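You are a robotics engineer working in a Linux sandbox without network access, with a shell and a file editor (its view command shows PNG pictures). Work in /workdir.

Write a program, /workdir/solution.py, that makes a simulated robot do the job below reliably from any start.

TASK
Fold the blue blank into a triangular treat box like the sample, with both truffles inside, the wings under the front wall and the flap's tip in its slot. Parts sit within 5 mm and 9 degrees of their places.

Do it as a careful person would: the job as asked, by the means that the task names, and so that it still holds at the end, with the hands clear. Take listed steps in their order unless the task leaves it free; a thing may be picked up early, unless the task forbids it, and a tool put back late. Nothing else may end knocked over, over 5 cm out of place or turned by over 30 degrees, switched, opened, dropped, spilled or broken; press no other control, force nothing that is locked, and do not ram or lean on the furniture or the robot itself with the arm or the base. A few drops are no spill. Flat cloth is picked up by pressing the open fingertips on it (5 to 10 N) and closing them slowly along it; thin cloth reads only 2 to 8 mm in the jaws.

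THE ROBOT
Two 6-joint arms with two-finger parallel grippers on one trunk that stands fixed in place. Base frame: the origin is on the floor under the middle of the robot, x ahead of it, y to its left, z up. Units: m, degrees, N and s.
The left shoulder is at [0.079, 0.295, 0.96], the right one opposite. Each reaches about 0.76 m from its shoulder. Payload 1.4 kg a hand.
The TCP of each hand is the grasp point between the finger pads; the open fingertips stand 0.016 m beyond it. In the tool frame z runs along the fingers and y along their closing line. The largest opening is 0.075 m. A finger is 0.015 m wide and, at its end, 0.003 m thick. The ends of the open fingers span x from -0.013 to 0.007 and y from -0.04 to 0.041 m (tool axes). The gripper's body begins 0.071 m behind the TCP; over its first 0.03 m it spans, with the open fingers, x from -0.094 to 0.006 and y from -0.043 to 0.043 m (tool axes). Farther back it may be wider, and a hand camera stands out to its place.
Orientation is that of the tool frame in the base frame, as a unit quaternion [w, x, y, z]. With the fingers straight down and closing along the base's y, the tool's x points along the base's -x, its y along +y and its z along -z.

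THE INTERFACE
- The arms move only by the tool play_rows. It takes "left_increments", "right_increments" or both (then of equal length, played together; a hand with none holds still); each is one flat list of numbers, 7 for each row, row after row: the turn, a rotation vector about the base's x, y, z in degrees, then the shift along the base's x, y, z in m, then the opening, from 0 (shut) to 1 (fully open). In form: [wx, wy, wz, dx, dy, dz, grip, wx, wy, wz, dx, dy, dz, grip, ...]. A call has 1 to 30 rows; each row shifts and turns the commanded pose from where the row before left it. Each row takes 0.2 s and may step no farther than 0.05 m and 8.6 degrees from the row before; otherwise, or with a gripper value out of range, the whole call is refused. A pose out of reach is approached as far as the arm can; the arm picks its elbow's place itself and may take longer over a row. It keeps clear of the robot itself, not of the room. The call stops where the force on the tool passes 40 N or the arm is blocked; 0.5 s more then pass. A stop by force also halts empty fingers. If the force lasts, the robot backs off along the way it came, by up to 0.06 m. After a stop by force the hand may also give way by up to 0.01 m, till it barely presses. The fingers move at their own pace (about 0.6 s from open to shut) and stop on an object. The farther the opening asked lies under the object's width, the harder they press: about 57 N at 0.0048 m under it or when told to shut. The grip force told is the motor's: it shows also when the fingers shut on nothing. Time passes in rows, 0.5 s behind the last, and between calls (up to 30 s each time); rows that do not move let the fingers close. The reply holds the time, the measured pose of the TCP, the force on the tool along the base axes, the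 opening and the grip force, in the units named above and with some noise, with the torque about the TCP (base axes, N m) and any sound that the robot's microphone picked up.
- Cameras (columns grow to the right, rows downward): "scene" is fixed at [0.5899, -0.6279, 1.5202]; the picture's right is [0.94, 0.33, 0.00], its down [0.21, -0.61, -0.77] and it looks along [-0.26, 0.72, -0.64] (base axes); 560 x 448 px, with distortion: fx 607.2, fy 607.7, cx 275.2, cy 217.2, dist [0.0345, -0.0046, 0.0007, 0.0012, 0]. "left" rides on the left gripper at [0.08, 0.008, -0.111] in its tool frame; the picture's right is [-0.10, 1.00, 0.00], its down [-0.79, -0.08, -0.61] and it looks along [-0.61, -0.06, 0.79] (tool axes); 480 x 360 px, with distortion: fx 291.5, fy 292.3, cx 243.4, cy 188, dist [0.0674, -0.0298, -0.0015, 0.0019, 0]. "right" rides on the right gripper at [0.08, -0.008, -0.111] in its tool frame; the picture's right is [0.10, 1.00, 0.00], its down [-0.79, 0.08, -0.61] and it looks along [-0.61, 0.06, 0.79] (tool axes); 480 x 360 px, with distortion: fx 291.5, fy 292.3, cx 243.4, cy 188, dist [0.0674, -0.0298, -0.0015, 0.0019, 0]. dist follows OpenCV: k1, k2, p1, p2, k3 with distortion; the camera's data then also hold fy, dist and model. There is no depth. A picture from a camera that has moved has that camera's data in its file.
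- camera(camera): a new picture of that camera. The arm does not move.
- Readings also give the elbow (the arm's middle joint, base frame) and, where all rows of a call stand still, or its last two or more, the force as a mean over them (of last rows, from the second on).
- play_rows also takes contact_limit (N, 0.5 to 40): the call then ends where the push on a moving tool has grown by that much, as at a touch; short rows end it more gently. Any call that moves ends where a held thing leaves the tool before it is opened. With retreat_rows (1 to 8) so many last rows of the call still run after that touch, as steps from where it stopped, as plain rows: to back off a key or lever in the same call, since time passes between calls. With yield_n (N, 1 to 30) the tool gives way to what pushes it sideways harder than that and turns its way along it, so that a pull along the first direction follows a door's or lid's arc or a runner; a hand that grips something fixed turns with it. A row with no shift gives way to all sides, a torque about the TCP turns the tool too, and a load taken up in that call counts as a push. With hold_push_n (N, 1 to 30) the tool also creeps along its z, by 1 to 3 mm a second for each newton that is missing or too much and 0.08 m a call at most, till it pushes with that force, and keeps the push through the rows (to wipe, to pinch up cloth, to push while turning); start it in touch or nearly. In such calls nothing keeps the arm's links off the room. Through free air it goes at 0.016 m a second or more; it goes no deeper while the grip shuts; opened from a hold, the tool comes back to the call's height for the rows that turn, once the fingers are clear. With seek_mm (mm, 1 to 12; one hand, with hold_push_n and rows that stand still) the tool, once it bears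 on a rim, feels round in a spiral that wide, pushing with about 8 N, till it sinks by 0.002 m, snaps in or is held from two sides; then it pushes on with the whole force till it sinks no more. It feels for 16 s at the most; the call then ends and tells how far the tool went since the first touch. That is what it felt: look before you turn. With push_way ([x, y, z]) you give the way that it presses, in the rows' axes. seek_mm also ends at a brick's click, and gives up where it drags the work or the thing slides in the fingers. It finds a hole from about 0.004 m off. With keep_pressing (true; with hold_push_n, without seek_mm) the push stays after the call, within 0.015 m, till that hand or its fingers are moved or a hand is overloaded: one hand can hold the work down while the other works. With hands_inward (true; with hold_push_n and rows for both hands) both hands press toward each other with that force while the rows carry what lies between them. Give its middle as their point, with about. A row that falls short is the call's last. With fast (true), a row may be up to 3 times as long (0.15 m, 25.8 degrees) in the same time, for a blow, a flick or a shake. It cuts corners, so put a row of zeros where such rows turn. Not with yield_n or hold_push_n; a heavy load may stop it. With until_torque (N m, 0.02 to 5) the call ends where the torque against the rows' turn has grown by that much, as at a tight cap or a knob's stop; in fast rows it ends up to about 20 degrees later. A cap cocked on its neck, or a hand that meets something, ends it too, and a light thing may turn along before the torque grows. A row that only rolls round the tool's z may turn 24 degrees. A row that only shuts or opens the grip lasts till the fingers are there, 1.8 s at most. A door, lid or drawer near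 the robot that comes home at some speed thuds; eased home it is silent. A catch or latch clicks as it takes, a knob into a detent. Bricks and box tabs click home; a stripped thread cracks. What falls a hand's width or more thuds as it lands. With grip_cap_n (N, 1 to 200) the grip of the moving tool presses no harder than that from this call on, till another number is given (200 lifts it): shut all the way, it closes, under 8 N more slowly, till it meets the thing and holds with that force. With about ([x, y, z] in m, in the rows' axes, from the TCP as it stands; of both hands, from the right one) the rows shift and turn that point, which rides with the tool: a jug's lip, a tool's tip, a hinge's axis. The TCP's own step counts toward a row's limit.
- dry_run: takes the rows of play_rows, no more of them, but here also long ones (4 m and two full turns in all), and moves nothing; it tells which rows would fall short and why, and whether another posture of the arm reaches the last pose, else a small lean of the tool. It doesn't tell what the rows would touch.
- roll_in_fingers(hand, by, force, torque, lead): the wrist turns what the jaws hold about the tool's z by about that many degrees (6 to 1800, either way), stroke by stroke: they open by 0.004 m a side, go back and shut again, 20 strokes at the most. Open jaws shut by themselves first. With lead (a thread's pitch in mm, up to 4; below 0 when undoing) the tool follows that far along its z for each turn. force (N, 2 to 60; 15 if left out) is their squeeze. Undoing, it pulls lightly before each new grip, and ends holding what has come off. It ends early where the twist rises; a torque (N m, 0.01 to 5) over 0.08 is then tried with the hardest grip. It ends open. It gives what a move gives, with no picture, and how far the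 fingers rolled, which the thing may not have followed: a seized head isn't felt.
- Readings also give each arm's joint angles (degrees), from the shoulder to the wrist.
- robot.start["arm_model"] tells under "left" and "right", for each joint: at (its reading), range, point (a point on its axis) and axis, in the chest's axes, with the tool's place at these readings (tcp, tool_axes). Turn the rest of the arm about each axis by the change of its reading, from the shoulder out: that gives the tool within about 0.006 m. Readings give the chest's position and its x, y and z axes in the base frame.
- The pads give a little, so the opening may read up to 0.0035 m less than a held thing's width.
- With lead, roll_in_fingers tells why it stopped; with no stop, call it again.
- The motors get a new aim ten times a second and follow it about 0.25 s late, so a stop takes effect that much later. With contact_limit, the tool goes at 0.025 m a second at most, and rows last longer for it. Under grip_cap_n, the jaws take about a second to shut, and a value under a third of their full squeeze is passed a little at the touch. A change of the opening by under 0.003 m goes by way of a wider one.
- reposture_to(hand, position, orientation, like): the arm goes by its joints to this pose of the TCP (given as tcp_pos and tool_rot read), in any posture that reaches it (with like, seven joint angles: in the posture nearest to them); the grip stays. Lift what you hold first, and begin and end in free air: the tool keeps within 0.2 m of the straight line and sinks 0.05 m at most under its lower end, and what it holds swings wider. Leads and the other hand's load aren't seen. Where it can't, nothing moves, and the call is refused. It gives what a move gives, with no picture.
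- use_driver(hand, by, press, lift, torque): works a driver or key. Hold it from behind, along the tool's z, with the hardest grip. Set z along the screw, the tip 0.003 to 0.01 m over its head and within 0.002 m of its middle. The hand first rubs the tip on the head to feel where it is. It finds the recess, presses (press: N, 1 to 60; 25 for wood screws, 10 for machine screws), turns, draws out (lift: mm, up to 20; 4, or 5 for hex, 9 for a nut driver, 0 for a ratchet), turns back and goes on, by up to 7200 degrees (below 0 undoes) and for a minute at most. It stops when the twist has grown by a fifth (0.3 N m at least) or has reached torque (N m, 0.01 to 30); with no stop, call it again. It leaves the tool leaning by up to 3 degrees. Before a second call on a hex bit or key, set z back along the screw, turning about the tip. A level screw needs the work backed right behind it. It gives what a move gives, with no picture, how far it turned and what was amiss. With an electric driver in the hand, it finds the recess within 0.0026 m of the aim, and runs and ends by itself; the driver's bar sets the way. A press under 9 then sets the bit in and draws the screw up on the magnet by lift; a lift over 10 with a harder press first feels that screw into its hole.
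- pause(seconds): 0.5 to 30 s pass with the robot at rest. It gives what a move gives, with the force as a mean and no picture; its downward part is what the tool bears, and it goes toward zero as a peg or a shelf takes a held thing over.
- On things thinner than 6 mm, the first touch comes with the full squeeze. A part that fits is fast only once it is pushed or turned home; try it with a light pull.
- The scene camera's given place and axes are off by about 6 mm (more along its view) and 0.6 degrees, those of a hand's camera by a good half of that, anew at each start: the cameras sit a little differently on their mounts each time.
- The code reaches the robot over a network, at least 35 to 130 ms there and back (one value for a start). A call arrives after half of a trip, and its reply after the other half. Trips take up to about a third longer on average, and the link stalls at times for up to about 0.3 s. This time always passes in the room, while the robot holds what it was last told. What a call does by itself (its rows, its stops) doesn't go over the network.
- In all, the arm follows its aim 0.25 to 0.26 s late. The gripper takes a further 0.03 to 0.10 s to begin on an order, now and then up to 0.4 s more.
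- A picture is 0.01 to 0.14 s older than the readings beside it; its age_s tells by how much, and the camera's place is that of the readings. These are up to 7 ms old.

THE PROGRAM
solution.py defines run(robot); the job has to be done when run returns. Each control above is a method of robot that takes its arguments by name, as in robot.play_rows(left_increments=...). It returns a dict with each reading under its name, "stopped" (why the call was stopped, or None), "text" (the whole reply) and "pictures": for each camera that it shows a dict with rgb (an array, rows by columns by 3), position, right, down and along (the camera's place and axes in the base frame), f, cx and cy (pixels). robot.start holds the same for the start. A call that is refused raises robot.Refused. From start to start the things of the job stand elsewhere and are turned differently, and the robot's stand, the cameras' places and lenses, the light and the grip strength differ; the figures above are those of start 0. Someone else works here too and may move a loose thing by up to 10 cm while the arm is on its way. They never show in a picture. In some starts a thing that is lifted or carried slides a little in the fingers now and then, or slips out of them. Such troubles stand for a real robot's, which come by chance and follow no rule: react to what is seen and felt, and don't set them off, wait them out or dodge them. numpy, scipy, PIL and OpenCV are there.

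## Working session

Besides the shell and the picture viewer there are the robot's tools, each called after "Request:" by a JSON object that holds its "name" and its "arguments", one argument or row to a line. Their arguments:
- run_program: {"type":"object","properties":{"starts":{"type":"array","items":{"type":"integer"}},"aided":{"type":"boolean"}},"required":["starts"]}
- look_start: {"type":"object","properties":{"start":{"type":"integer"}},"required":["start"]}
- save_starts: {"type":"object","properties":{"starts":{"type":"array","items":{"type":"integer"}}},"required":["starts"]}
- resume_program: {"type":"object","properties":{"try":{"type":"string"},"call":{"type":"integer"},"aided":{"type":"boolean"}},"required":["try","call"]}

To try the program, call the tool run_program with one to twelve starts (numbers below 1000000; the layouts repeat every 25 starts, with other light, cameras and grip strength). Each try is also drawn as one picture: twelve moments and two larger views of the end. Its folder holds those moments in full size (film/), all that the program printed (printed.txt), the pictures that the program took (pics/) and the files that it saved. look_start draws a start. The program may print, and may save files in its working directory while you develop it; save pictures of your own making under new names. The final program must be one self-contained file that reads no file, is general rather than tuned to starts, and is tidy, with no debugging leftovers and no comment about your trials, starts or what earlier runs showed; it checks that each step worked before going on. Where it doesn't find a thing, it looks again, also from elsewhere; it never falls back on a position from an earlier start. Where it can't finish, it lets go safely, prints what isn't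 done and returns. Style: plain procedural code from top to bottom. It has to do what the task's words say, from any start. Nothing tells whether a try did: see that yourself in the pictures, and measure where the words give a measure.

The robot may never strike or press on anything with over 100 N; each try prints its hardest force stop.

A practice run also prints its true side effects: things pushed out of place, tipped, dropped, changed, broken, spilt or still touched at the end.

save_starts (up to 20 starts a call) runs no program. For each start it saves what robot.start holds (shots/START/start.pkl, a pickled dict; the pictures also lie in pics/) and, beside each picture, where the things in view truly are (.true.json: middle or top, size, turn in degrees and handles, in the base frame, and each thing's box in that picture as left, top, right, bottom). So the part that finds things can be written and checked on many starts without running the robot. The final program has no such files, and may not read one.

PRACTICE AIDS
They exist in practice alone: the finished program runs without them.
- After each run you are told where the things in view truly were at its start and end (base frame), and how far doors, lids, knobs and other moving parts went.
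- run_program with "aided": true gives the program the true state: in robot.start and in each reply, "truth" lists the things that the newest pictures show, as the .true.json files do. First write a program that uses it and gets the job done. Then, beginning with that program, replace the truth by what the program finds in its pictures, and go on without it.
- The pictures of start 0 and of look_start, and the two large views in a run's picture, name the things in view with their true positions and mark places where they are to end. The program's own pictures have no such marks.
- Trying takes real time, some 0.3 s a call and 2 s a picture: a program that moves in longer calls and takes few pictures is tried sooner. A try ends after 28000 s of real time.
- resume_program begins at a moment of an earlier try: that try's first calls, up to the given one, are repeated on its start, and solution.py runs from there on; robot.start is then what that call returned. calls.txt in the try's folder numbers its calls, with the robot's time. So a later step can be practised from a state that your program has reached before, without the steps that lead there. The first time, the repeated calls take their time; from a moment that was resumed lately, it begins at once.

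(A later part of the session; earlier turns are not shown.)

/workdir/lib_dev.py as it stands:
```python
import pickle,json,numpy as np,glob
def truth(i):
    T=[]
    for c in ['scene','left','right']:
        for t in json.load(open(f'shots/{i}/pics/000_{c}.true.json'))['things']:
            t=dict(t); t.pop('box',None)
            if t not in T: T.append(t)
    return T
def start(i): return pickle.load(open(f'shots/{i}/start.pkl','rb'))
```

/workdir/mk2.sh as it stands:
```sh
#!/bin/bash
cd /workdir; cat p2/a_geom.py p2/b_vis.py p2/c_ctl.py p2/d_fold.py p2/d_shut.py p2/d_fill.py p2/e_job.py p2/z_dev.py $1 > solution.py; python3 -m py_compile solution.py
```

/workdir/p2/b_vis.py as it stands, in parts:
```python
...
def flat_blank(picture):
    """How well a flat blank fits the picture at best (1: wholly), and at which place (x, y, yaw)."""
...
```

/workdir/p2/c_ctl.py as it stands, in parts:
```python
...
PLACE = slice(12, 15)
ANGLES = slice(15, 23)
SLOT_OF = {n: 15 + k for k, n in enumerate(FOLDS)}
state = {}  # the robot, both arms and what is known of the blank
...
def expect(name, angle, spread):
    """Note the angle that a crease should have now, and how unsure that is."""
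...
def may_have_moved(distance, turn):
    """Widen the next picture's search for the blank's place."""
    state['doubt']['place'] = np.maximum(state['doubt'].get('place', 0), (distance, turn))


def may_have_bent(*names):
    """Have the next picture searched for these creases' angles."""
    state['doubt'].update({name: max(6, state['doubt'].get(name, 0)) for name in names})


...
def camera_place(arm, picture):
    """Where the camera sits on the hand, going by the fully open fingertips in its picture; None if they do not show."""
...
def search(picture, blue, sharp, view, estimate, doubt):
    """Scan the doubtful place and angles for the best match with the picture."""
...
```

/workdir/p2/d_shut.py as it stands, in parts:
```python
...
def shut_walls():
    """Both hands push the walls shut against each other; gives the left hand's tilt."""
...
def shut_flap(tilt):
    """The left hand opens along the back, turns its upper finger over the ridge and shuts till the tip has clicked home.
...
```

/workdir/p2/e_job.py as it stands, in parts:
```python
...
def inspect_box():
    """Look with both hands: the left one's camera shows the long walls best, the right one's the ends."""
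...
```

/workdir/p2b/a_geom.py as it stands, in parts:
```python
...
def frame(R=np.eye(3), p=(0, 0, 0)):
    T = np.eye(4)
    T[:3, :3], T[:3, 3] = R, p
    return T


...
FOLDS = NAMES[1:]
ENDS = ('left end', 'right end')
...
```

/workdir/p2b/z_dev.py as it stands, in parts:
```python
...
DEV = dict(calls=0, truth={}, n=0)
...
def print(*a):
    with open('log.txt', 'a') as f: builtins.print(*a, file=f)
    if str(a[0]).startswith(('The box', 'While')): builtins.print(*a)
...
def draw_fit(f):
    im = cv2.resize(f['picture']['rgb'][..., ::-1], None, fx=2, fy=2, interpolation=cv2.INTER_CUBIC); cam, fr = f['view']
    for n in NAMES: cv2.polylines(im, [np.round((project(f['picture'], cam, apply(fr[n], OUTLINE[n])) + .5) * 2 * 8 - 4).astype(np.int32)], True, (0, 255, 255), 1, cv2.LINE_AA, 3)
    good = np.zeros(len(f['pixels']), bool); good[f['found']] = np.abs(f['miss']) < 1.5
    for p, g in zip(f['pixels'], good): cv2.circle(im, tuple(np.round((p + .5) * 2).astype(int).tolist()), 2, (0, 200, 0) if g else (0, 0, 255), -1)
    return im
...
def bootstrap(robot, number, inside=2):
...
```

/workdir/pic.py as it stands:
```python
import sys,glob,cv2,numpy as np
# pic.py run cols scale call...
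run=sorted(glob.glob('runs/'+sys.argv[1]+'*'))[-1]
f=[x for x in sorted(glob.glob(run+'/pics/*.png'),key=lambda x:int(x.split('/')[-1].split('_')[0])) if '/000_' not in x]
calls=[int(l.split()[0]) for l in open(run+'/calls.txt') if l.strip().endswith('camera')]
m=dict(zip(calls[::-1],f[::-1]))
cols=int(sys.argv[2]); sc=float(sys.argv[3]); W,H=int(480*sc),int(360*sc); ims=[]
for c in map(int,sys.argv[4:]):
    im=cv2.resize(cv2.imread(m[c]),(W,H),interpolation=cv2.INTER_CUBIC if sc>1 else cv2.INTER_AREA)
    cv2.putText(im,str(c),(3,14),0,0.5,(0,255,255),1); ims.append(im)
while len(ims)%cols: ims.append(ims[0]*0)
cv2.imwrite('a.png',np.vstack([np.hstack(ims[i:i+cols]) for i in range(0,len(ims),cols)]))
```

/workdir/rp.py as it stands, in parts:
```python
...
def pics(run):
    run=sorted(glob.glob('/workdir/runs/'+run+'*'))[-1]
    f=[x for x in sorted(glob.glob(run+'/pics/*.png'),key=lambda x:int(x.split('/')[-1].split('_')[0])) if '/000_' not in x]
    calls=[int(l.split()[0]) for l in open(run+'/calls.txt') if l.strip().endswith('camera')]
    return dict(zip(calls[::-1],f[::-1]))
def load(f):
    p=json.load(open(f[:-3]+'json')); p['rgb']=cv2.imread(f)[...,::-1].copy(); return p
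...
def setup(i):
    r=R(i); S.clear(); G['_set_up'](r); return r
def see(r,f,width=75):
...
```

Request:
{"name": "save_starts", "arguments": {
  "starts": [221]
}}

```text
shots/221: start.pkl, pics/000_scene.true.json, pics/000_right.true.json, pics/000_left.true.json
```

```bash
cd /workdir && cat > t39.py <<'EOF'
from rp import *
cv2.setNumThreads(1)
P=pics('111_start221'); r=setup(221)
for h,cs in (('right',(3,5)),('left',(8,10))):
    pl=[camera_place(S[h],load(P[c])) for c in cs]; S[h]['mount']=frame(S[h]['mount_read'][:3,:3],np.mean(pl,0))
S['estimate'][PLACE]=flat_blank(load(P[13]))[1]
ims={}
def go(c,pre=None):
    if pre: pre()
    h,ok,f=see(r,P[c])
    print(c,ok,f and '%d/%d'%(f['matched'].sum(),f['shown'].sum()),f and 'Lw %d/%d'%(f['matched'][8],f['shown'][8]),np.round(S['estimate'][PLACE]),np.round(S['estimate'][ANGLES]),'sd',np.round(np.sqrt(np.diag(S['covariance']))[[21,22]],1))
    if f: ims[c]=draw_fit(f)
    return ok
for c in (15,17,19,21): go(c)
def ends():
    for n in ENDS: expect(n,92,6)
    may_have_moved(80,180)
go(179,ends); go(181)
def rw(): expect('right wing',80,12); may_have_moved(15,8)
go(191,rw); go(193); go(195,lambda: may_have_moved(40,25)); go(197); go(204,lambda: may_have_moved(60,70)); go(206,lambda: may_have_moved(15,8)); go(208)
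def tro(): may_have_moved(30,15); may_have_bent(*set(FOLDS)-{'tip'}); S['doubt']['left wing']=20
go(219,tro); go(221)
def lw(): expect('left wing',81,12); S['doubt']['left end']=3; may_have_moved(15,8)
import pickle,copy
pickle.dump({k:v for k,v in S.items() if k!='robot'},open('s221.pkl','wb'))
if not go(233,lw): pass
if not go(235): may_have_moved(60,25)
go(237); go(239); go(247,lambda: may_have_moved(60,70)); go(249,lambda: may_have_moved(15,8)); go(251)
cv2.imwrite('a.png',np.vstack([np.hstack([cv2.resize(ims[c],(640,480),interpolation=cv2.INTER_AREA) for c in row]) for row in ((221,233,235),(237,239,249))]))
EOF
time python3 t39.py
```

```text
15 True 155/155 Lw 13/13 [473. 196.  11.] [-0.  0. -0.  0. -0.  0. -0.  0.] sd [0.6 0.6]
17 True 153/154 Lw 0/0 [472. 196.  11.] [ 0.  0.  0.  0. -0.  0. -0.  0.] sd [0.7 0.8]
19 True 126/127 Lw 18/18 [471. 196.  11.] [ 0.  0.  0.  0. -0.  0. -0.  0.] sd [0.9 0.9]
21 True 205/206 Lw 24/24 [471. 196.  12.] [ 0.  0.  0.  0. -0. -0. -0.  0.] sd [1.  0.9]
179 True 136/137 Lw 24/24 [468. 194. 127.] [ 0.  0.  0.  0. 94. 92. -0.  0.] sd [1.1 1. ]
181 True 117/118 Lw 24/24 [468. 195. 127.] [ 0.  0.  0.  0. 94. 92. -0. -0.] sd [1.2 0.9]
191 False 40/123 Lw 15/23 [468. 195. 127.] [ 0.  0.  0.  0. 94. 92. 80. -0.] sd [0.3 0.9]
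193 False 23/192 Lw 0/20 [468. 195. 127.] [ 0.  0.  0.  0. 94. 92. 80. -0.] sd [0.3 0.9]
195 True 187/190 Lw 24/24 [480. 202. 162.] [ 1.  1.  0.  0. 94. 91. 86. -0.] sd [6.3 1. ]
197 True 101/103 Lw 0/0 [481. 202. 162.] [ 1.  1.  0.  0. 89. 91. 86. -0.] sd [2.7 1.1]
204 False 47/105 Lw 0/0 [481. 202. 162.] [ 1.  1.  0.  0. 89. 91. 86. -0.] sd [2.7 1.1]
206 True 117/154 Lw 15/15 [478. 193. 200.] [ 1. -0. -5.  0. 89. 90. 86. 64.] sd [2.6 6.2]
208 True 72/91 Lw 0/2 [478. 193. 201.] [ 1. -2. -3. -3. 90. 90. 86. 63.] sd [2.7 5.3]
219 True 111/136 Lw 13/14 [471. 190. 201.] [  3.  -4. -49.  -3.  86.  89.  84.  68.] sd [5.6 4.9]
221 False 50/140 Lw 0/10 [471. 190. 201.] [  3.  -4. -49.  -3.  86.  89.  84.  68.] sd [5.6 4.9]
233 False 19/119 Lw 4/6 [471. 190. 201.] [  3.  -4. -49.  -3.  86.  89.  84.  81.] sd [5.6 0.3]
235 False 21/147 Lw 14/15 [471. 190. 201.] [  3.  -4. -49.  -3.  86.  89.  84.  81.] sd [5.6 0.3]
237 True 89/97 Lw 15/15 [427. 207. 237.] [  3.   9. 111.   3.  87.  83.  84.  92.] sd [5.5 5. ]
239 True 101/110 Lw 11/12 [430. 204. 238.] [  3.   3. 147.   9.  87.  83.  84.  89.] sd [5.5 4.3]
247 False 4/109 Lw 0/0 [430. 204. 238.] [  3.   3. 147.   9.  87.  83.  84.  89.] sd [5.5 4.3]
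249 False 23/98 Lw 0/15 [430. 204. 238.] [  3.   3. 147.   9.  87.  83.  84.  89.] sd [5.5 4.3]
251 False 25/52 Lw 4/4 [430. 204. 238.] [  3.   3. 147.   9.  87.  83.  84.  89.] sd [5.5 4.3]
real	0m56.734s
user	0m56.263s
sys	0m0.612s
```

```bash
cd /workdir && cat > t39.py <<'EOF'
from rp import *
import pickle,copy
cv2.setNumThreads(1)
P=pics('111_start221'); r=setup(221)
for h,cs in (('right',(3,5)),('left',(8,10))):
    pl=[camera_place(S[h],load(P[c])) for c in cs]; S[h]['mount']=frame(S[h]['mount_read'][:3,:3],np.mean(pl,0))
S['estimate'][PLACE]=flat_blank(load(P[13]))[1]
ims={}
def go(c,pre=None):
    if pre: pre()
    h,ok,f=see(r,P[c])
    print(c,ok,f and '%d/%d'%(f['matched'].sum(),f['shown'].sum()),f and 'Lw %d/%d'%(f['matched'][8],f['shown'][8]),np.round(S['estimate'][PLACE]),np.round(S['estimate'][ANGLES]),'sd',np.round(np.sqrt(np.diag(S['covariance']))[[21,22]],1))
    if f: ims[c]=draw_fit(f)
    return ok
def at(x,y,t,d=15,a=8):
    def f(): S['estimate'][PLACE]=(x,y,t); may_have_moved(d,a)
    return f
for c in (15,17,19,21): go(c)
for n in ENDS: expect(n,92,6)
go(179,at(468,194,127)); go(181)
expect('right wing',80,12)
go(195,at(480,202,162)); go(197); go(204,at(471,196,21)); go(206); go(208)
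def tro(): may_have_moved(30,15); may_have_bent(*set(FOLDS)-{'tip'}); S['doubt']['left wing']=20
go(219,tro); go(221)
def lw(): expect('left wing',81,12); S['doubt']['left end']=3; may_have_moved(15,8)
pickle.dump({k:v for k,v in S.items() if k!='robot'},open('s221.pkl','wb'))
if not go(233,lw): pass
if not go(235): may_have_moved(60,25)
go(237); go(239); go(247,at(471,171,-26)); go(249); go(251)
cv2.imwrite('a.png',np.vstack([np.hstack([cv2.resize(ims[c],(640,480),interpolation=cv2.INTER_AREA) for c in row]) for row in ((221,233,235),(237,239,249))]))
EOF
time python3 t39.py
```

```text
15 True 155/155 Lw 13/13 [473. 196.  11.] [-0.  0. -0.  0. -0.  0. -0.  0.] sd [0.6 0.6]
17 True 153/154 Lw 0/0 [472. 196.  11.] [ 0.  0.  0.  0. -0.  0. -0.  0.] sd [0.7 0.8]
19 True 126/127 Lw 18/18 [471. 196.  11.] [ 0.  0.  0.  0. -0.  0. -0.  0.] sd [0.9 0.9]
21 True 205/206 Lw 24/24 [471. 196.  12.] [ 0.  0.  0.  0. -0. -0. -0.  0.] sd [1.  0.9]
179 True 136/137 Lw 24/24 [468. 194. 127.] [ 0.  0.  0.  0. 94. 92. -0.  0.] sd [1.1 1. ]
181 True 117/118 Lw 24/24 [468. 195. 127.] [ 0.  0.  0.  0. 94. 92. -0. -0.] sd [1.2 0.9]
195 True 187/190 Lw 24/24 [480. 202. 162.] [ 1.  1.  0.  0. 94. 91. 85. -0.] sd [5.7 1. ]
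197 True 101/103 Lw 0/0 [481. 202. 162.] [ 1.  1.  0.  0. 89. 91. 86. -0.] sd [2.6 1.1]
204 True 66/70 Lw 0/0 [478. 196.  20.] [ 1.  1.  0.  0. 89. 91. 86. -0.] sd [2.3 1.2]
206 True 142/142 Lw 0/0 [478. 195.  20.] [ 1.  1.  0.  0. 89. 91. 87. -0.] sd [2.2 1.3]
208 True 93/94 Lw 18/18 [478. 195.  20.] [ 1.  1.  0.  0. 88. 90. 87. -0.] sd [1.8 1.1]
219 True 120/123 Lw 0/0 [475. 192.  20.] [ 0.  2. -1.  0. 88. 90. 87.  3.] sd [ 6.2 20. ]
221 True 102/106 Lw 24/24 [476. 193.  20.] [ 1.  2.  0.  0. 88. 85. 88. -1.] sd [2.9 1.8]
233 False 24/144 Lw 15/15 [476. 193.  20.] [ 1.  2.  0.  0. 88. 85. 88. 81.] sd [2.9 0.3]
235 False 29/126 Lw 0/0 [476. 193.  20.] [ 1.  2.  0.  0. 88. 85. 88. 81.] sd [2.9 0.3]
237 True 111/120 Lw 0/0 [433. 200.  59.] [ 2.  1. -0.  0. 88. 86. 87. 81.] sd [2.7 9.7]
239 True 100/105 Lw 0/0 [425. 216.  58.] [ 2.  2. -0.  0. 87. 86. 87. 81.] sd [2.1 6.3]
247 True 88/94 Lw 1/2 [462. 161. -23.] [ 2.  2. -0.  0. 86. 89. 87. 79.] sd [1.8 6.1]
249 True 193/197 Lw 0/0 [455. 162. -24.] [ 3.  2. -0.  0. 85. 89. 87. 76.] sd [1.8 5. ]
251 True 117/121 Lw 15/15 [454. 159. -23.] [ 4.  2. -1.  0. 83. 89. 87. 78.] sd [1.6 4.3]
real	0m14.668s
user	0m14.707s
sys	0m0.152s
```

View /workdir/a.png

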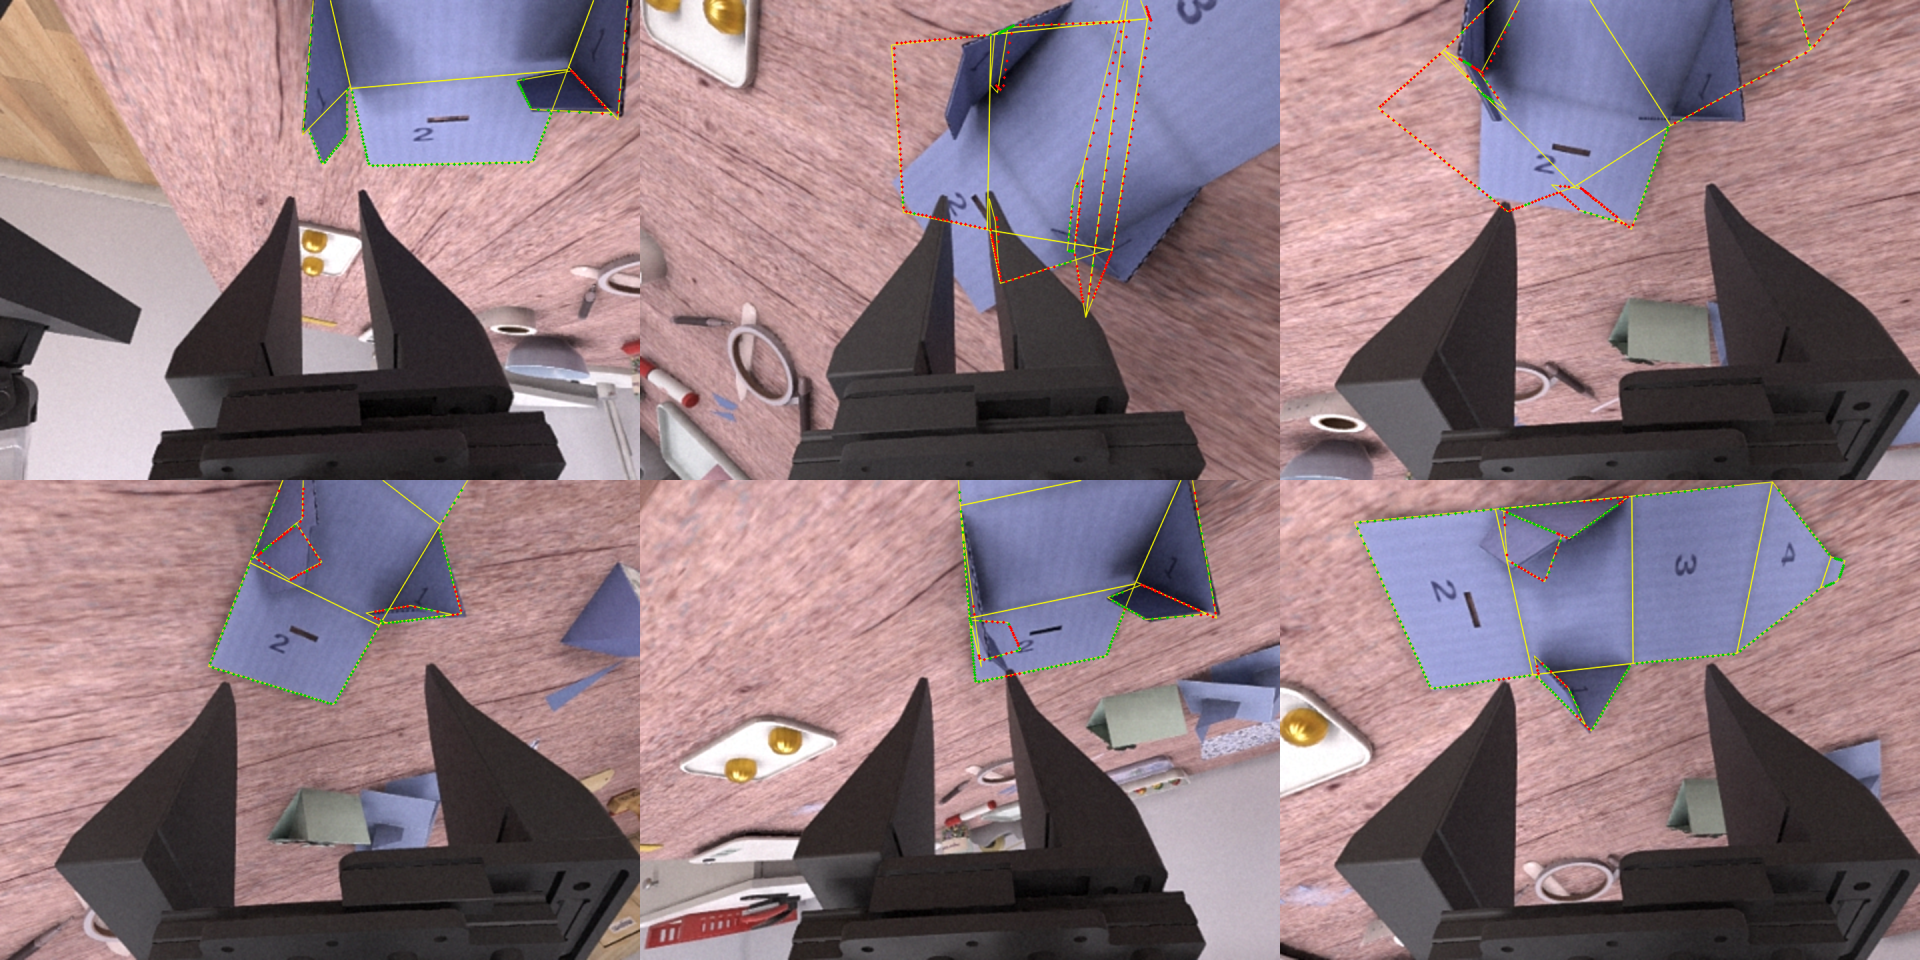

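```bash
cd /workdir && cat > t40.py <<'EOF'
import glob,re
rows=[]
for run in sorted(glob.glob('runs/08[7-9]_*')+glob.glob('runs/09[0-8]_*')+glob.glob('runs/103_*')):
    try: log=open(run+'/log.txt').read()
    except: continue
    if 'CHECKPOINT ends' not in log: continue
    L=log.split('CHECKPOINT ends')[1].split('CHECKPOINT wings')[0].split('\n')
    for i,l in enumerate(L):
        m=re.match(r'  rolled (\d+) ',l)
        if m:
            a=[x for x in L[:i] if x.startswith('  around')][-1]; b=L[i+1]
            T=lambda s:[float(v) for v in re.search(r'T (-?\d+) (-?\d+) (-?\d+)',s).groups()]
            try: ta,tr,tb=T(a),T(l),T(b)
            except: continue
            w=re.search(r'([LR])wing=(-?\d+)',l); F=re.search(r'F \[([^\]]*)\]',l).group(1).split()
            d=lambda p,q:(q[2]-p[2]+180)%360-180
            rows.append((abs(d(ta,tr))+abs(d(tr,tb)),run[5:].replace('start',''),m.group(1),w.group(0) if w else '',d(ta,tr),d(tr,tb),F[2]))
rows.sort(reverse=True); print(len(rows))
for r in rows[:16]: print(*r)
print([int(r[0]) for r in rows[16:]])
EOF
python3 t40.py
```

```text
103
64.0 096_130 158 Lwing=106 38.0 -26.0 4.1
57.0 093_114 158 Lwing=105 42.0 -15.0 5.4
50.0 095_124 158 Rwing=113 -30.0 20.0 8.3
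43.0 093_113 158 Rwing=105 -30.0 13.0 8.7
42.0 103_149 158 Rwing=118 -26.0 16.0 8.5
42.0 096_129 158 Rwing=122 -26.0 16.0 7.9
20.0 103_151 158 Rwing=134 -13.0 7.0 8.2
19.0 098_139 158 Rwing=139 -13.0 6.0 9.5
18.0 096_131 158 Lwing=139 13.0 -5.0 8.
14.0 103_155 158 Lwing=137 12.0 -2.0 10.5
13.0 103_151 158 Lwing=156 2.0 11.0 3.
12.0 103_152 158 Lwing=140 12.0 0.0 10.
10.0 093_132 158 Rwing=157 4.0 6.0 5.1
10.0 093_115 158 Rwing=149 -4.0 6.0 8.7
9.0 103_156 158 Rwing=156 1.0 8.0 7.
9.0 093_114 158 Rwing=157 3.0 6.0 5.6
[9, 8, 8, 8, 8, 8, 7, 7, 7, 7, 7, 7, 6, 6, 6, 6, 6, 6, 6, 6, 6, 6, 6, 6, 6, 6, 6, 5, 5, 5, 5, 5, 5, 5, 5, 5, 5, 5, 5, 5, 5, 4, 4, 4, 4, 4, 4, 4, 4, 4, 4, 4, 4, 4, 4, 3, 3, 3, 3, 3, 3, 3, 3, 3, 3, 3, 3, 3, 3, 3, 2, 2, 2, 2, 2, 2, 2, 2, 2, 2, 1, 1, 1, 1, 0, 0, 0]
```

```bash
cd /workdir && python3 pic.py 111_start221 5 0.75 262 266 272 283 285 297 299 311 313 328 330 341 343 357 369 449 452 455 459 466 476 479 483 486 502
```

```text
(no output)
```

View /workdir/a.png

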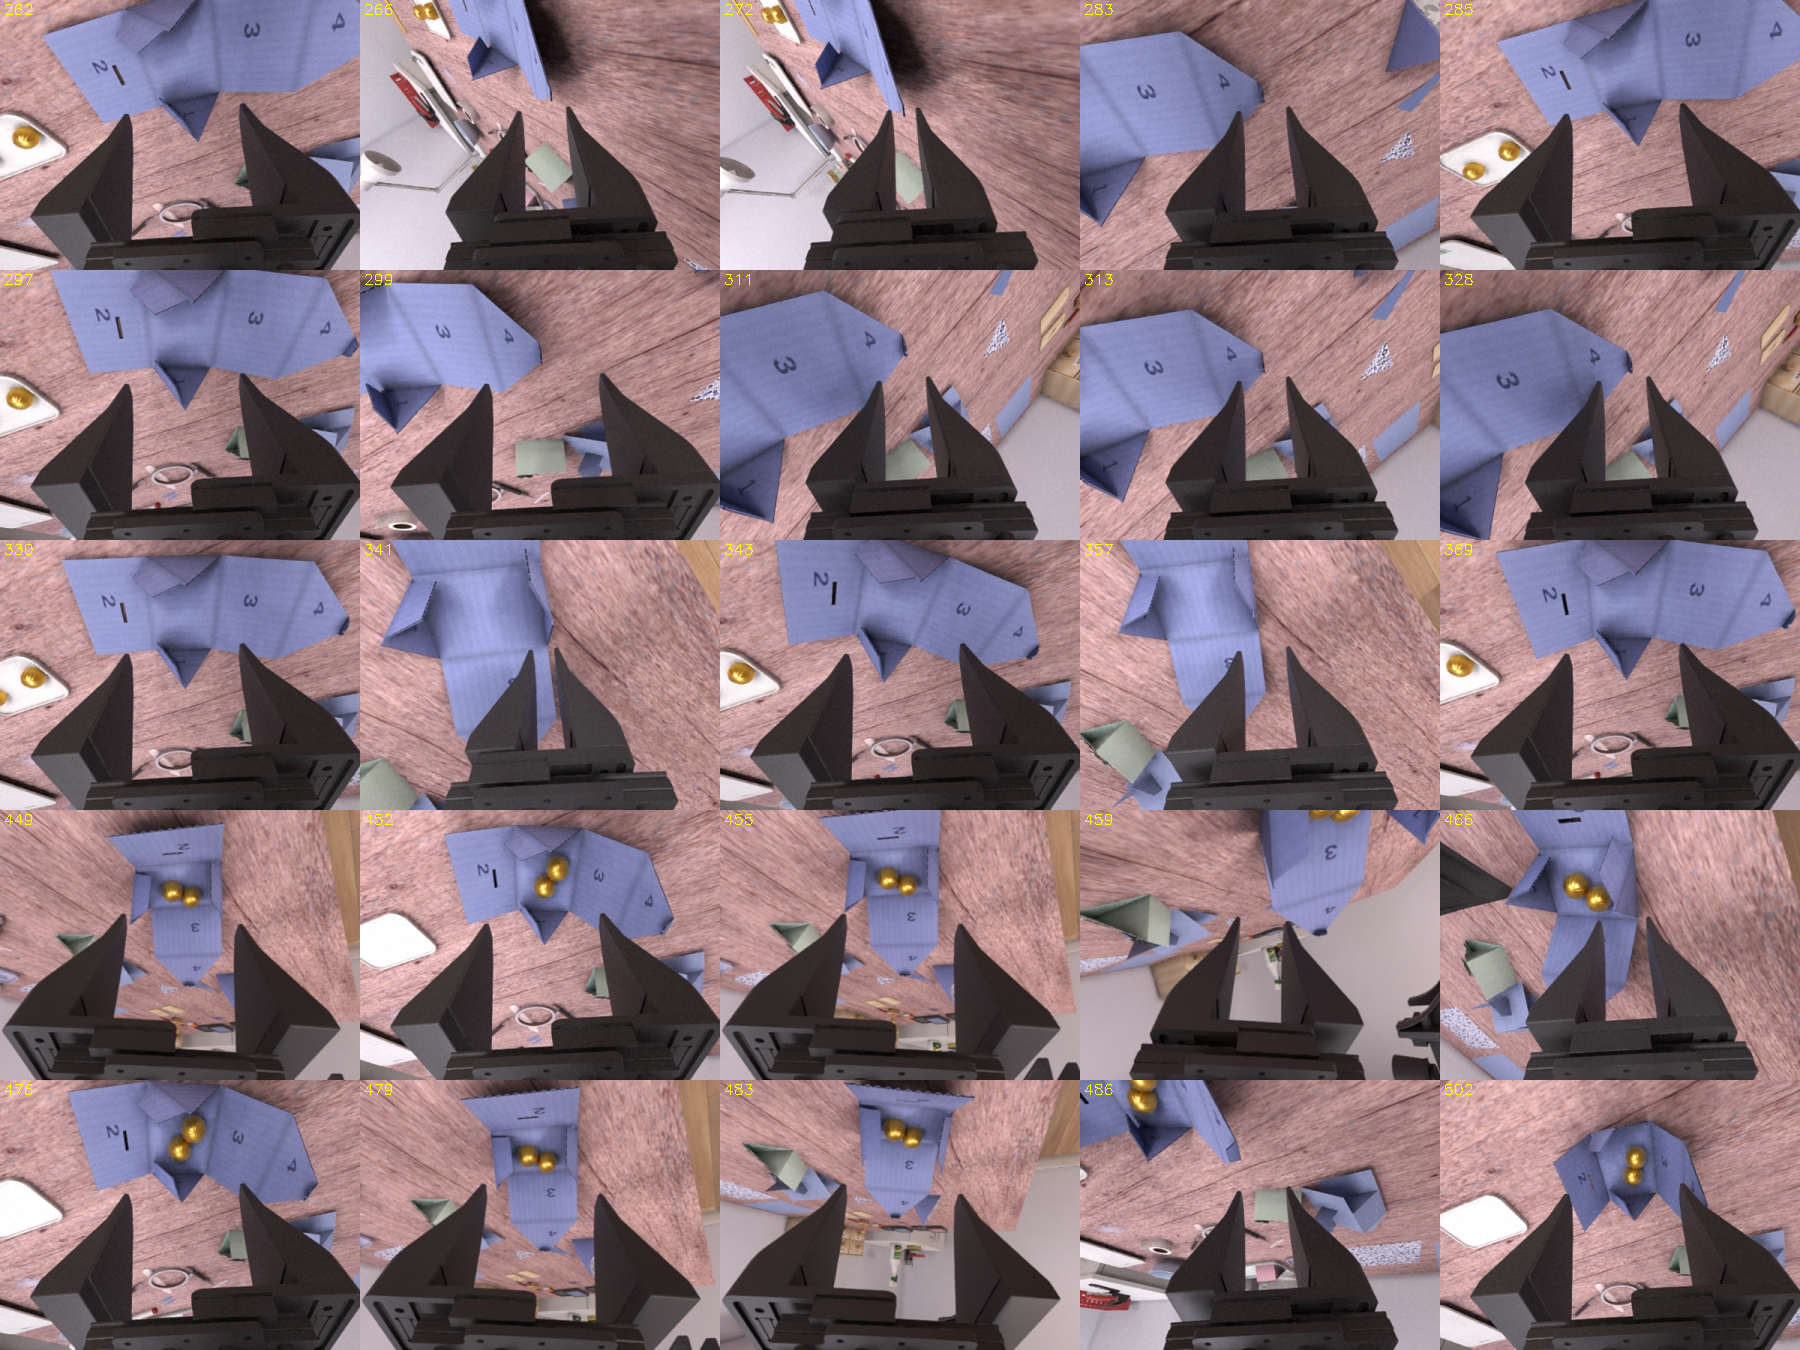

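```bash
cd /workdir && cat > e41.py <<'EOF'
def set_up(robot): bootstrap(robot, 221, inside=2)
def fold_box():
    state['inside'] = [np.array([-15., -5, 12]), np.array([15., -5, 12])]
    print('TRUTH', {n: t.get('now') for n, t in DEV['truth'].items() if n in FOLDS})
    state['estimate'][SLOT_OF['left wing']] = 80
    inspect_box()
    shut_flap(shut_walls())
    inspect_box()
    print('TRUTH', {n: t.get('now') for n, t in DEV['truth'].items() if n in FOLDS})
EOF
./mk2.sh e41.py
```

```text
(no output)
```

Request:
{"name": "resume_program", "arguments": {
  "try": "111_start221",
  "call": 479,
  "aided": true
}}

```text
start 221: the program ran to its end; ended at 1051 s after 76 calls; force stops 0; side effects: none; picture: runs/113_start221/film.png
truly, at the start (base frame, m): blue box blank middle [0.474, 0.194, 0.751], turned 12.0 degrees; gold truffle middle [0.445, -0.05, 0.764], turned -36.0 degrees; gold truffle middle [0.449, -0.126, 0.764], turned -93.0 degrees; blue box blank left end middle [0.406, 0.18, 0.751], turned to 0.0 degrees (shut 90.0, open 0.0); blue box blank left wing middle [0.399, 0.152, 0.751], turned to 0.0 degrees (shut 90.0, open 0.0); blue box blank back middle [0.459, 0.264, 0.751], turned to 0.0 degrees (shut 120.0, open 0.0); ruler middle [0.42, -0.48, 0.751], turned -10.0 degrees; blue box blank front middle [0.488, 0.127, 0.751], turned to 0.0 degrees (shut 120.0, open 0.0); blue box blank flap middle [0.448, 0.316, 0.751], turned to 0.0 degrees (shut 120.0, open 0.0); blue box blank tip middle [0.442, 0.346, 0.751], turned to 0.0 degrees (shut 90.0, open 0.0); blue box blank right end middle [0.542, 0.209, 0.751], turned to 0.0 degrees (shut 90.0, open 0.0); blue box blank right wing middle [0.56, 0.185, 0.751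], turned to 0.0 degrees (shut 90.0, open 0.0); truffle dish middle [0.451, -0.097, 0.754], turned -93.0 degrees; base of the mint box middle [0.673, 0.193, 0.774], turned to -0.0 degrees (shut 0.0, open 19.0); kitchen scale tare button middle [0.604, -0.515, 0.769], slid to -0.0 (shut 0.0, open 0.002); right side of the mint box middle [0.677, 0.158, 0.766], turned to 0.0 degrees (shut 0.0, open 19.0)
truly, at the end (base frame, m): blue box blank middle [0.469, 0.166, 0.751], turned -28.0 degrees; ruler middle [0.42, -0.48, 0.751], turned -10.0 degrees; finished sample box middle [0.529, 0.477, 0.782], turned -110.0 degrees; blue box blank left end middle [0.421, 0.193, 0.769], turned to 74.7 degrees (shut 90.0, open 0.0); blue box blank left wing middle [0.42, 0.174, 0.779], turned to 96.4 degrees (shut 90.0, open 0.0); blue box blank back middle [0.477, 0.181, 0.782], turned to 120.6 degrees (shut 120.0, open 0.0); blue box blank flap middle [0.464, 0.158, 0.798], turned to 120.9 degrees (shut 120.0, open 0.0); blue box blank front middle [0.461, 0.151, 0.78], turned to 120.5 degrees (shut 120.0, open 0.0); kitchen scale tare button middle [0.604, -0.515, 0.769], slid to -0.0 (shut 0.0, open 0.002); blue box blank right end middle [0.512, 0.144, 0.77], turned to 94.9 degrees (shut 90.0, open 0.0); truffle dish middle [0.451, -0.097, 0.754], turned -93.0 degrees; kitchen scale middle [0.69, -0.46, 0.759], turned -90.0 degrees; back base flap of the blue box middle [0.699, 0.294, 0.754], turned to -0.1 degrees (shut 90.0, open 0.0); taped front base flap of the blue box middle [0.699, 0.261, 0.77], turned to 0.1 degrees (shut 90.0, open 0.0); base of the mint box middle [0.673, 0.193, 0.774], turned to -0.0 degrees (shut 0.0, open 19.0); left base tab of the blue box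 middle [0.725, 0.3, 0.767], turned to 90.2 degrees (shut 90.0, open 0.0)
truly, parts that move: blue box blank left end turns from 90 (shut) to 0 (open) degrees: 0 at the start, 0 to 166 on the way, 74.7 at the end; blue box blank left wing turns from 90 (shut) to 0 (open) degrees: 0 at the start, -2.5 to 105.6 on the way, 96.4 at the end; blue box blank back turns from 120 (shut) to 0 (open) degrees: 0 at the start, 0 to 120.7 on the way, 120.6 at the end; blue box blank front turns from 120 (shut) to 0 (open) degrees: 0 at the start, 0 to 120.6 on the way, 120.5 at the end; blue box blank flap turns from 120 (shut) to 0 (open) degrees: 0 at the start, -1 to 120.9 on the way, 120.9 at the end; blue box blank tip turns from 90 (shut) to 0 (open) degrees: 0 at the start, 0 to 172 on the way, 91.8 at the end; blue box blank right end turns from 90 (shut) to 0 (open) degrees: 0 at the start, 0 to 167.1 on the way, 94.9 at the end; blue box blank right wing turns from 90 (shut) to 0 (open) degrees: 0 at the start, -7.5 to 159.8 on the way, 87.5 at the end
The box is shut with both truffles inside.
```

```bash
cd /workdir; cut -c1-220 runs/113_start221/log.txt | grep -v '^   seen' | head -60
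```

```text
Ll 15 True 179/182 b39.0  j [-0.3  3.2 -0. ] [451 161 -29] T 454 162 -28 front=30 back=50 tip=92 Rend=95 Lend=92 Rwing=85 Lwing=31 
Ll 17 True 148/153 b2.4  j [ 0.4  0.4 -1.7] [452 160 -28] T 454 162 -28  
Ll 19 True 141/145 b2.9  j [ 2.6 -1.8  0.7] [450 161 -28] T 454 162 -28  
Lr 22 True 164/169 b36.5  j [-0.7 -5.9 -5.8] [451 165 -27] T 454 162 -28  
Lr 24 True 167/188 b2.1  j [ 0.6 -0.   0. ] [451 165 -27] T 454 162 -28  
Lr 26 True 159/163 b2.3  j [ 0.2 -1.3 -0.8] [451 165 -27] T 454 162 -28  
TRUTH {'left wing': 31.1, 'front': 30.1, 'right wing': 84.9, 'left end': 91.6, 'right end': 95.1, 'back': 49.9, 'flap': 1.1, 'tip': 91.8}
Ll 30 True 155/157 b1.5  j [-2.3  0.9  0.6] [451 165 -27] T 454 162 -28  ERR Lwing+49
Lr 33 True 156/161 b1.3  j [-1.   1.2  0.6] [451 165 -27] T 454 162 -28  ERR Lwing+49
Lr 36 True 123/140 b2.0 x2 j [ 1.7 -0.1 -0. ] [451 165 -27] T 454 162 -28  ERR Lwing+49
Ll 39 True 99/99 b1.7  j [-0.2  0.2  0.6] [451 165 -27] T 454 162 -28  ERR Lwing+49
  before 43 w 0.0 f 40.3 F [-2.3 -0.6  1. ] tip [91.2 -0.2 68. ] T 454 162 -28 
  pushed L [12.5  1.2 95. ] [ 8.9  0.  96.2] R [57. -0. 15.] 45 w 74.9 f 0.1 F [-3.6 -4.3  0.9] tip [62.   2.3 10.1] T 458 163 -28 front=33 back=86 flap=2
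  pushed L [ 0.2  2.2 63.6] [-3.6  0.  69.9] R [47.2 -0.  25.3] 47 w 74.9 f 0.1 F [-0.1 -2.  -2.9] tip [50.8  4.1 23.3] T 460 165 -28 t2 front=45 back=98
  pushed L [-8.5  1.2 49.2] [-7.7  0.  44.4] R [24.1 -0.  32.9] 49 w 74.9 f 0.2 F [-5.  -7.5  1.9] tip [26.8  4.8 34.8] T 466 174 -28 front=58 back=120
  pushed L [-5.9 -2.1 48. ] [-11.1   0.   34.3] R [-0.9 -0.  34. ] 51 w 74.9 f 0.0 F [-10.9 -14.    8.9] tip [21.3  6.1 34.9] T 470 177 -29 
  pushed L [-5.7 -2.9 47.8] [-17.4   0.   31.6] R [-14.2  -0.   30.4] 53 w 74.9 f 0.0 F [-14.2 -19.5  11.7] tip [18.7  6.4 35.2] T 472 178 -29 Lwing=34
  spread 55 w 58.1 f 0.0 F [6.4 5.1 1.3] tip [-39.7  -2.4  62.7] T 461 161 -28 front=120 flap=21 Lend=49 Rwing=87 Lwing=106
  flap 57 w 34.3 f 0.1 F [5.5 5.1 3. ] tip [-31.2  -4.9  51.1] T 465 164 -28 front=117 flap=81 Lend=54 Rwing=85 Lwing=101
  home 59 w 30.7 f 0.1 F [5.4 3.6 1.7] tip [-21.9  -7.2  47.6] T 470 169 -28 front=118 flap=101 Lend=57
   !! 60 heard: click
  home 61 w 26.4 f 0.1 F [0.4 3.6 5.3] tip [-22.2  -6.8  43.1] T 470 168 -29 flap=119 Lend=69 Lwing=98
  home 63 w 24.8 f 5.5 F [-0.3  2.6  5. ] tip [-22.   -6.2  42.7] T 469 167 -29 front=121 flap=121 Lend=74 Rwing=88
Ll 69 True 43/43 b1.7  j [-10.7 -10.8  -1.3] [463 169 -27] T 469 166 -28 Lend=75 Lwing=96 ERR Lend+18
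Lr 72 True 0/0 b4.2  j [-3.  -0.4 -0.7] [465 169 -27] T 469 166 -28  ERR Lend+17
Lr 73 True 19/19 b2.2  j [-0.5 -0.2  0.1] [465 169 -27] T 469 166 -28  
TRUTH {'left wing': 96.4, 'front': 120.5, 'right wing': 87.5, 'left end': 74.7, 'right end': 94.9, 'back': 120.6, 'flap': 120.9, 'tip': 91.8}
The box is shut with both truffles inside.
```

```bash
cd /workdir && for r in 096_start130 093_start114 095_start124 093_start113 103_start149 096_start129; do echo "== $r"; awk '/CHECKPOINT ends/{f=1} /CHECKPOINT wings/{f=0} f' runs/$r/log.txt | grep -E "rolled|wing" | sed -E 's/ (w|F|tip|j) (\[[^]]*\]|[0-9. f]*)//g; s/(front|back|flap|Rend|Lend)=-?[0-9]+ ?//g' | cut -c1-110 | tr '\n' '|' | sed 's/  */ /g' | cut -c1-900; echo; done
cat > t41.py <<'EOF'
import sys,glob,gzip,pickle,copy,re,numpy as np,cv2
cv2.setNumThreads(1)
G={}; exec(compile(''.join(open('/workdir/p2/%s.py'%n).read()+'\n' for n in 'a_geom b_vis c_ctl d_fold d_shut d_fill e_job z_dev'.split()),'dev','exec'),G); S=G['state']
runs=sorted(glob.glob('runs/096_*')+glob.glob('runs/103_*')+['runs/093_start113','runs/093_start114','runs/095_start124'])[int(sys.argv[1])::2]
out=[]
for run in runs:
    log=open(run+'/log.txt').read()
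    if 'CHECKPOINT wings' not in log: continue
    L=log.split('CHECKPOINT ends')[1].split('CHECKPOINT wings')[0].split('\n')
    for i,l in enumerate(L):
        if l.startswith('  back '):
            c=[int(x.split()[1]) for x in L[i:] if x.startswith('Ll')][0]
            hand,before,pic,truth=pickle.load(gzip.open(run+'/look_%03d.pkl'%c))
            name=[n for n in before['doubt'] if 'wing' in n][0]; res=[]
            for prior in ((50,25),):
                S.clear(); S.update(copy.deepcopy(before)); S[hand].setdefault('midblue',0.015)
                class R:
                    def camera(s,camera): return {'pictures':pic}
                S['robot']=R(); G['expect'](name,*prior); ok=G['_look'](hand); res.append('%s%.0f'%('' if ok else 'x',G['angle_of'](name)))
            out.append('%.0f>%s'%(truth[name]['now'],'/'.join(res)))
print(' '.join(out))
EOF
(python3 t41.py 0 & python3 t41.py 1; wait)
```

```text
== 096_start130
 rolled 158 191F [ 0.9 -0.4 4.2] T 474 150 121 t1 Rwing=156| back 194F [-6.7 4.7 1.8] T 483 147 123 t2 Rwing=92|Ll 197 True 96/97 b2.1 [461 145 127] T 479 145 126 Rwing=84 ERR flap-4| rolled 158 226F [ 2.4 -0.2 4.1] T 457 157 52 Lwing=106| back 229F [ 6.9 -0.3 -0.8] T 485 150 26 t4 Lwing=74|Ll 232 True 68/69 b2.6 [471 153 26] T 486 150 26 Lwing=55 ERR Lwing+26|Ll 236 True 42/47 b1.8 x2 [471 153 26] T 486 150 26 ERR Lwing+10|Ll 247 True 51/54 b1.8 [472 147 15] T 486 142 15 ERR Lwing+9|Ll 249 True 85/86 b2.5 [472 145 15] T 486 142 15 ERR flap-4 Lwing+11|Ll 251 True 85/90 b1.7 [472 145 15] T 486 142 15 ERR Lwing+11| rolled 158 259F [ 1.7 -0.2 4.5] T 481 138 13 t3 Lwing=152| back 262F [ 6.1 -0.5 -0.1] T 485 139 10 t1 Lwing=94|Ll 265 True 84/87 b1.6 [468 147 7] T 483 142 7 Lwing=83 ERR flap-4|

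== 093_start114
 rolled 158 181F [ 1.1 -1.1 5.6] T 491 214 133 Rwing=157| back 184F [-3.8 2.4 3.2] T 499 218 139 t2 Rwing=100|Ll 187 True 120/125 b1.9 [475 212 143] T 492 215 144 Rwing=84 | rolled 158 212F [3.8 0.8 5.4] T 460 220 65 t1 Lwing=105| back 215F [4.9 1.6 0.7] T 477 219 50 t8 Lwing=56|Ll 218 False 23/108 b8.1 x2 [478 208 23] T 477 220 50 Lwing=54 ERR Lwing+27|Ll 220 False 10/117 b7.8 x2 [478 208 23] T 477 220 50 ERR Lwing+27| rolled 158 248F [ 1.4 -0.4 7.1] T 495 203 22 t3 Lwing=153| back 251F [ 3.4 0.8 -0.5] T 495 202 19 Lwing=94|Ll 254 True 112/112 b1.3 [475 208 15] T 493 204 16 Lwing=82 |

== 095_start124
 rolled 158 193F [-0.3 -2.5 8.3] T 471 120 87 Rwing=113| back 196F [ 3.9 -4.4 0.3] T 490 106 107 t4 Rwing=77|Ll 199 True 103/105 b2.0 x2 [473 108 108] T 490 106 108 Rwing=60 ERR flap-5 Rwing+13|Ll 201 True 131/133 b1.9 [473 108 108] T 490 106 108 ERR flap-5 Rwing+9| rolled 158 222F [ 1.7 -0.4 6.6] T 497 115 119 t3 Rwing=152| back 225F [ 4.9 -4.4 -1. ] T 499 112 120 t1 Rwing=93|Ll 228 True 102/103 b1.2 [477 113 123] T 496 111 122 Rwing=83 ERR flap-4| rolled 158 250F [ 2. -0.7 4.6] T 495 105 7 t1 Lwing=158| back 253F [-7.4 1.4 2.8] T 503 100 2 t2 Lwing=99|Ll 256 True 115/117 b1.8 [484 106 2] T 502 100 2 Lwing=85 ERR flap-4|

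== 093_start113
 rolled 158 226F [3.4 0.1 8.7] T 442 225 94 t1 Rwing=105| back 229F [ 3.7 -3.5 -0.5] T 451 220 107 t8 Rwing=59|Ll 232 True 136/137 b8.3 x2 [452 214 109] T 447 221 108 Rwing=56 ERR Rwing+27|Ll 234 True 129/129 b2.9 [452 216 109] T 447 221 108 ERR Rwing+31|Ll 236 True 64/69 b1.3 [452 216 108] T 447 221 108 ERR Rwing+19|Ll 248 True 88/94 b2.2 [463 217 23] T 458 218 23 ERR Rwing+14| rolled 158 258F [ 1.2 -0.6 3.6] T 452 218 23 t1 Lwing=159| back 261F [-3.1 -0.4 5.5] T 461 209 14 t2 Lwing=102|Ll 264 True 120/121 b2.0 [461 215 8] T 457 215 8 Lwing=85 |

== 103_start149
 rolled 158 231F [-1.1 -2.2 8.5] T 472 121 92 Rwing=118| back 234F [ 4.8 -3.9 -0.2] T 485 111 108 t4 Rwing=77|Ll 237 True 114/116 b2.1 [469 107 107] T 485 111 108 Rwing=63 ERR Rwing+13|Ll 239 True 133/134 b1.9 [469 107 108] T 485 111 108 ERR Rwing+12|Ll 241 True 82/87 b1.2 [468 108 108] T 485 111 108 ERR Rwing+11|Ll 253 True 95/100 b2.0 [481 108 9] T 498 109 10 ERR Rwing+10| rolled 158 266F [0.7 0.7 6.6] T 498 109 10 t1 Lwing=157| back 269F [-3.7 1.2 3.1] T 506 101 3 t1 Lwing=100|Ll 272 True 125/125 b1.9 [486 108 -3] T 504 107 -2 Lwing=84 | rolled 158 297F [ 1.6 -1.8 6. ] T 509 111 122 t1 Rwing=152| back 300F [ 6. -4.1 -0.1] T 508 111 121 t1 Rwing=92|Ll 303 True 106/109 b1.3 [482 105 124] T 503 109 125 Rwing=82 |

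== 096_start129
 rolled 158 240F [ 2.1 -2.6 7.9] T 457 97 90 t2 Rwing=122| back 243F [ 6.6 -5.5 0.4] T 474 85 106 t4 Rwing=76|Ll 246 True 97/100 b2.2 [482 90 107] T 473 85 107 Rwing=64 ERR Rwing+15| rolled 158 275F [ 4.3 -2.4 2.6] T 487 90 120 t1 Rwing=154| back 278F [ 2.8 -2.2 0.9] T 487 86 118 Rwing=90|Ll 281 True 100/100 b1.4 [495 92 118] T 487 86 118 Rwing=83 | rolled 158 307F [ 3.3 -0.6 2.9] T 486 84 6 t1 Lwing=159| back 310F [0. 1.1 2.4] T 491 78 1 t2 Lwing=100|Ll 313 True 117/118 b2.1 [497 91 -3] T 488 82 -3 Lwing=86 |

84>82 54>x50 82>66 82>70 83>48 64>71 83>73 86>57 83>72 73>76 83>73 83>57 83>81 82>55 84>81 81>69 81>65 83>58 82>78 74>51 83>75 83>88 84>74 80>51
56>56 85>51 60>60 83>91 85>57 84>85 83>58 88>67 84>79 55>51 83>70 85>81 81>58 80>77 82>58 83>83 84>58 63>64 84>75 82>75 71>51 76>79 84>78 84>77 82>58 82>78 72>54 82>72 81>57
```

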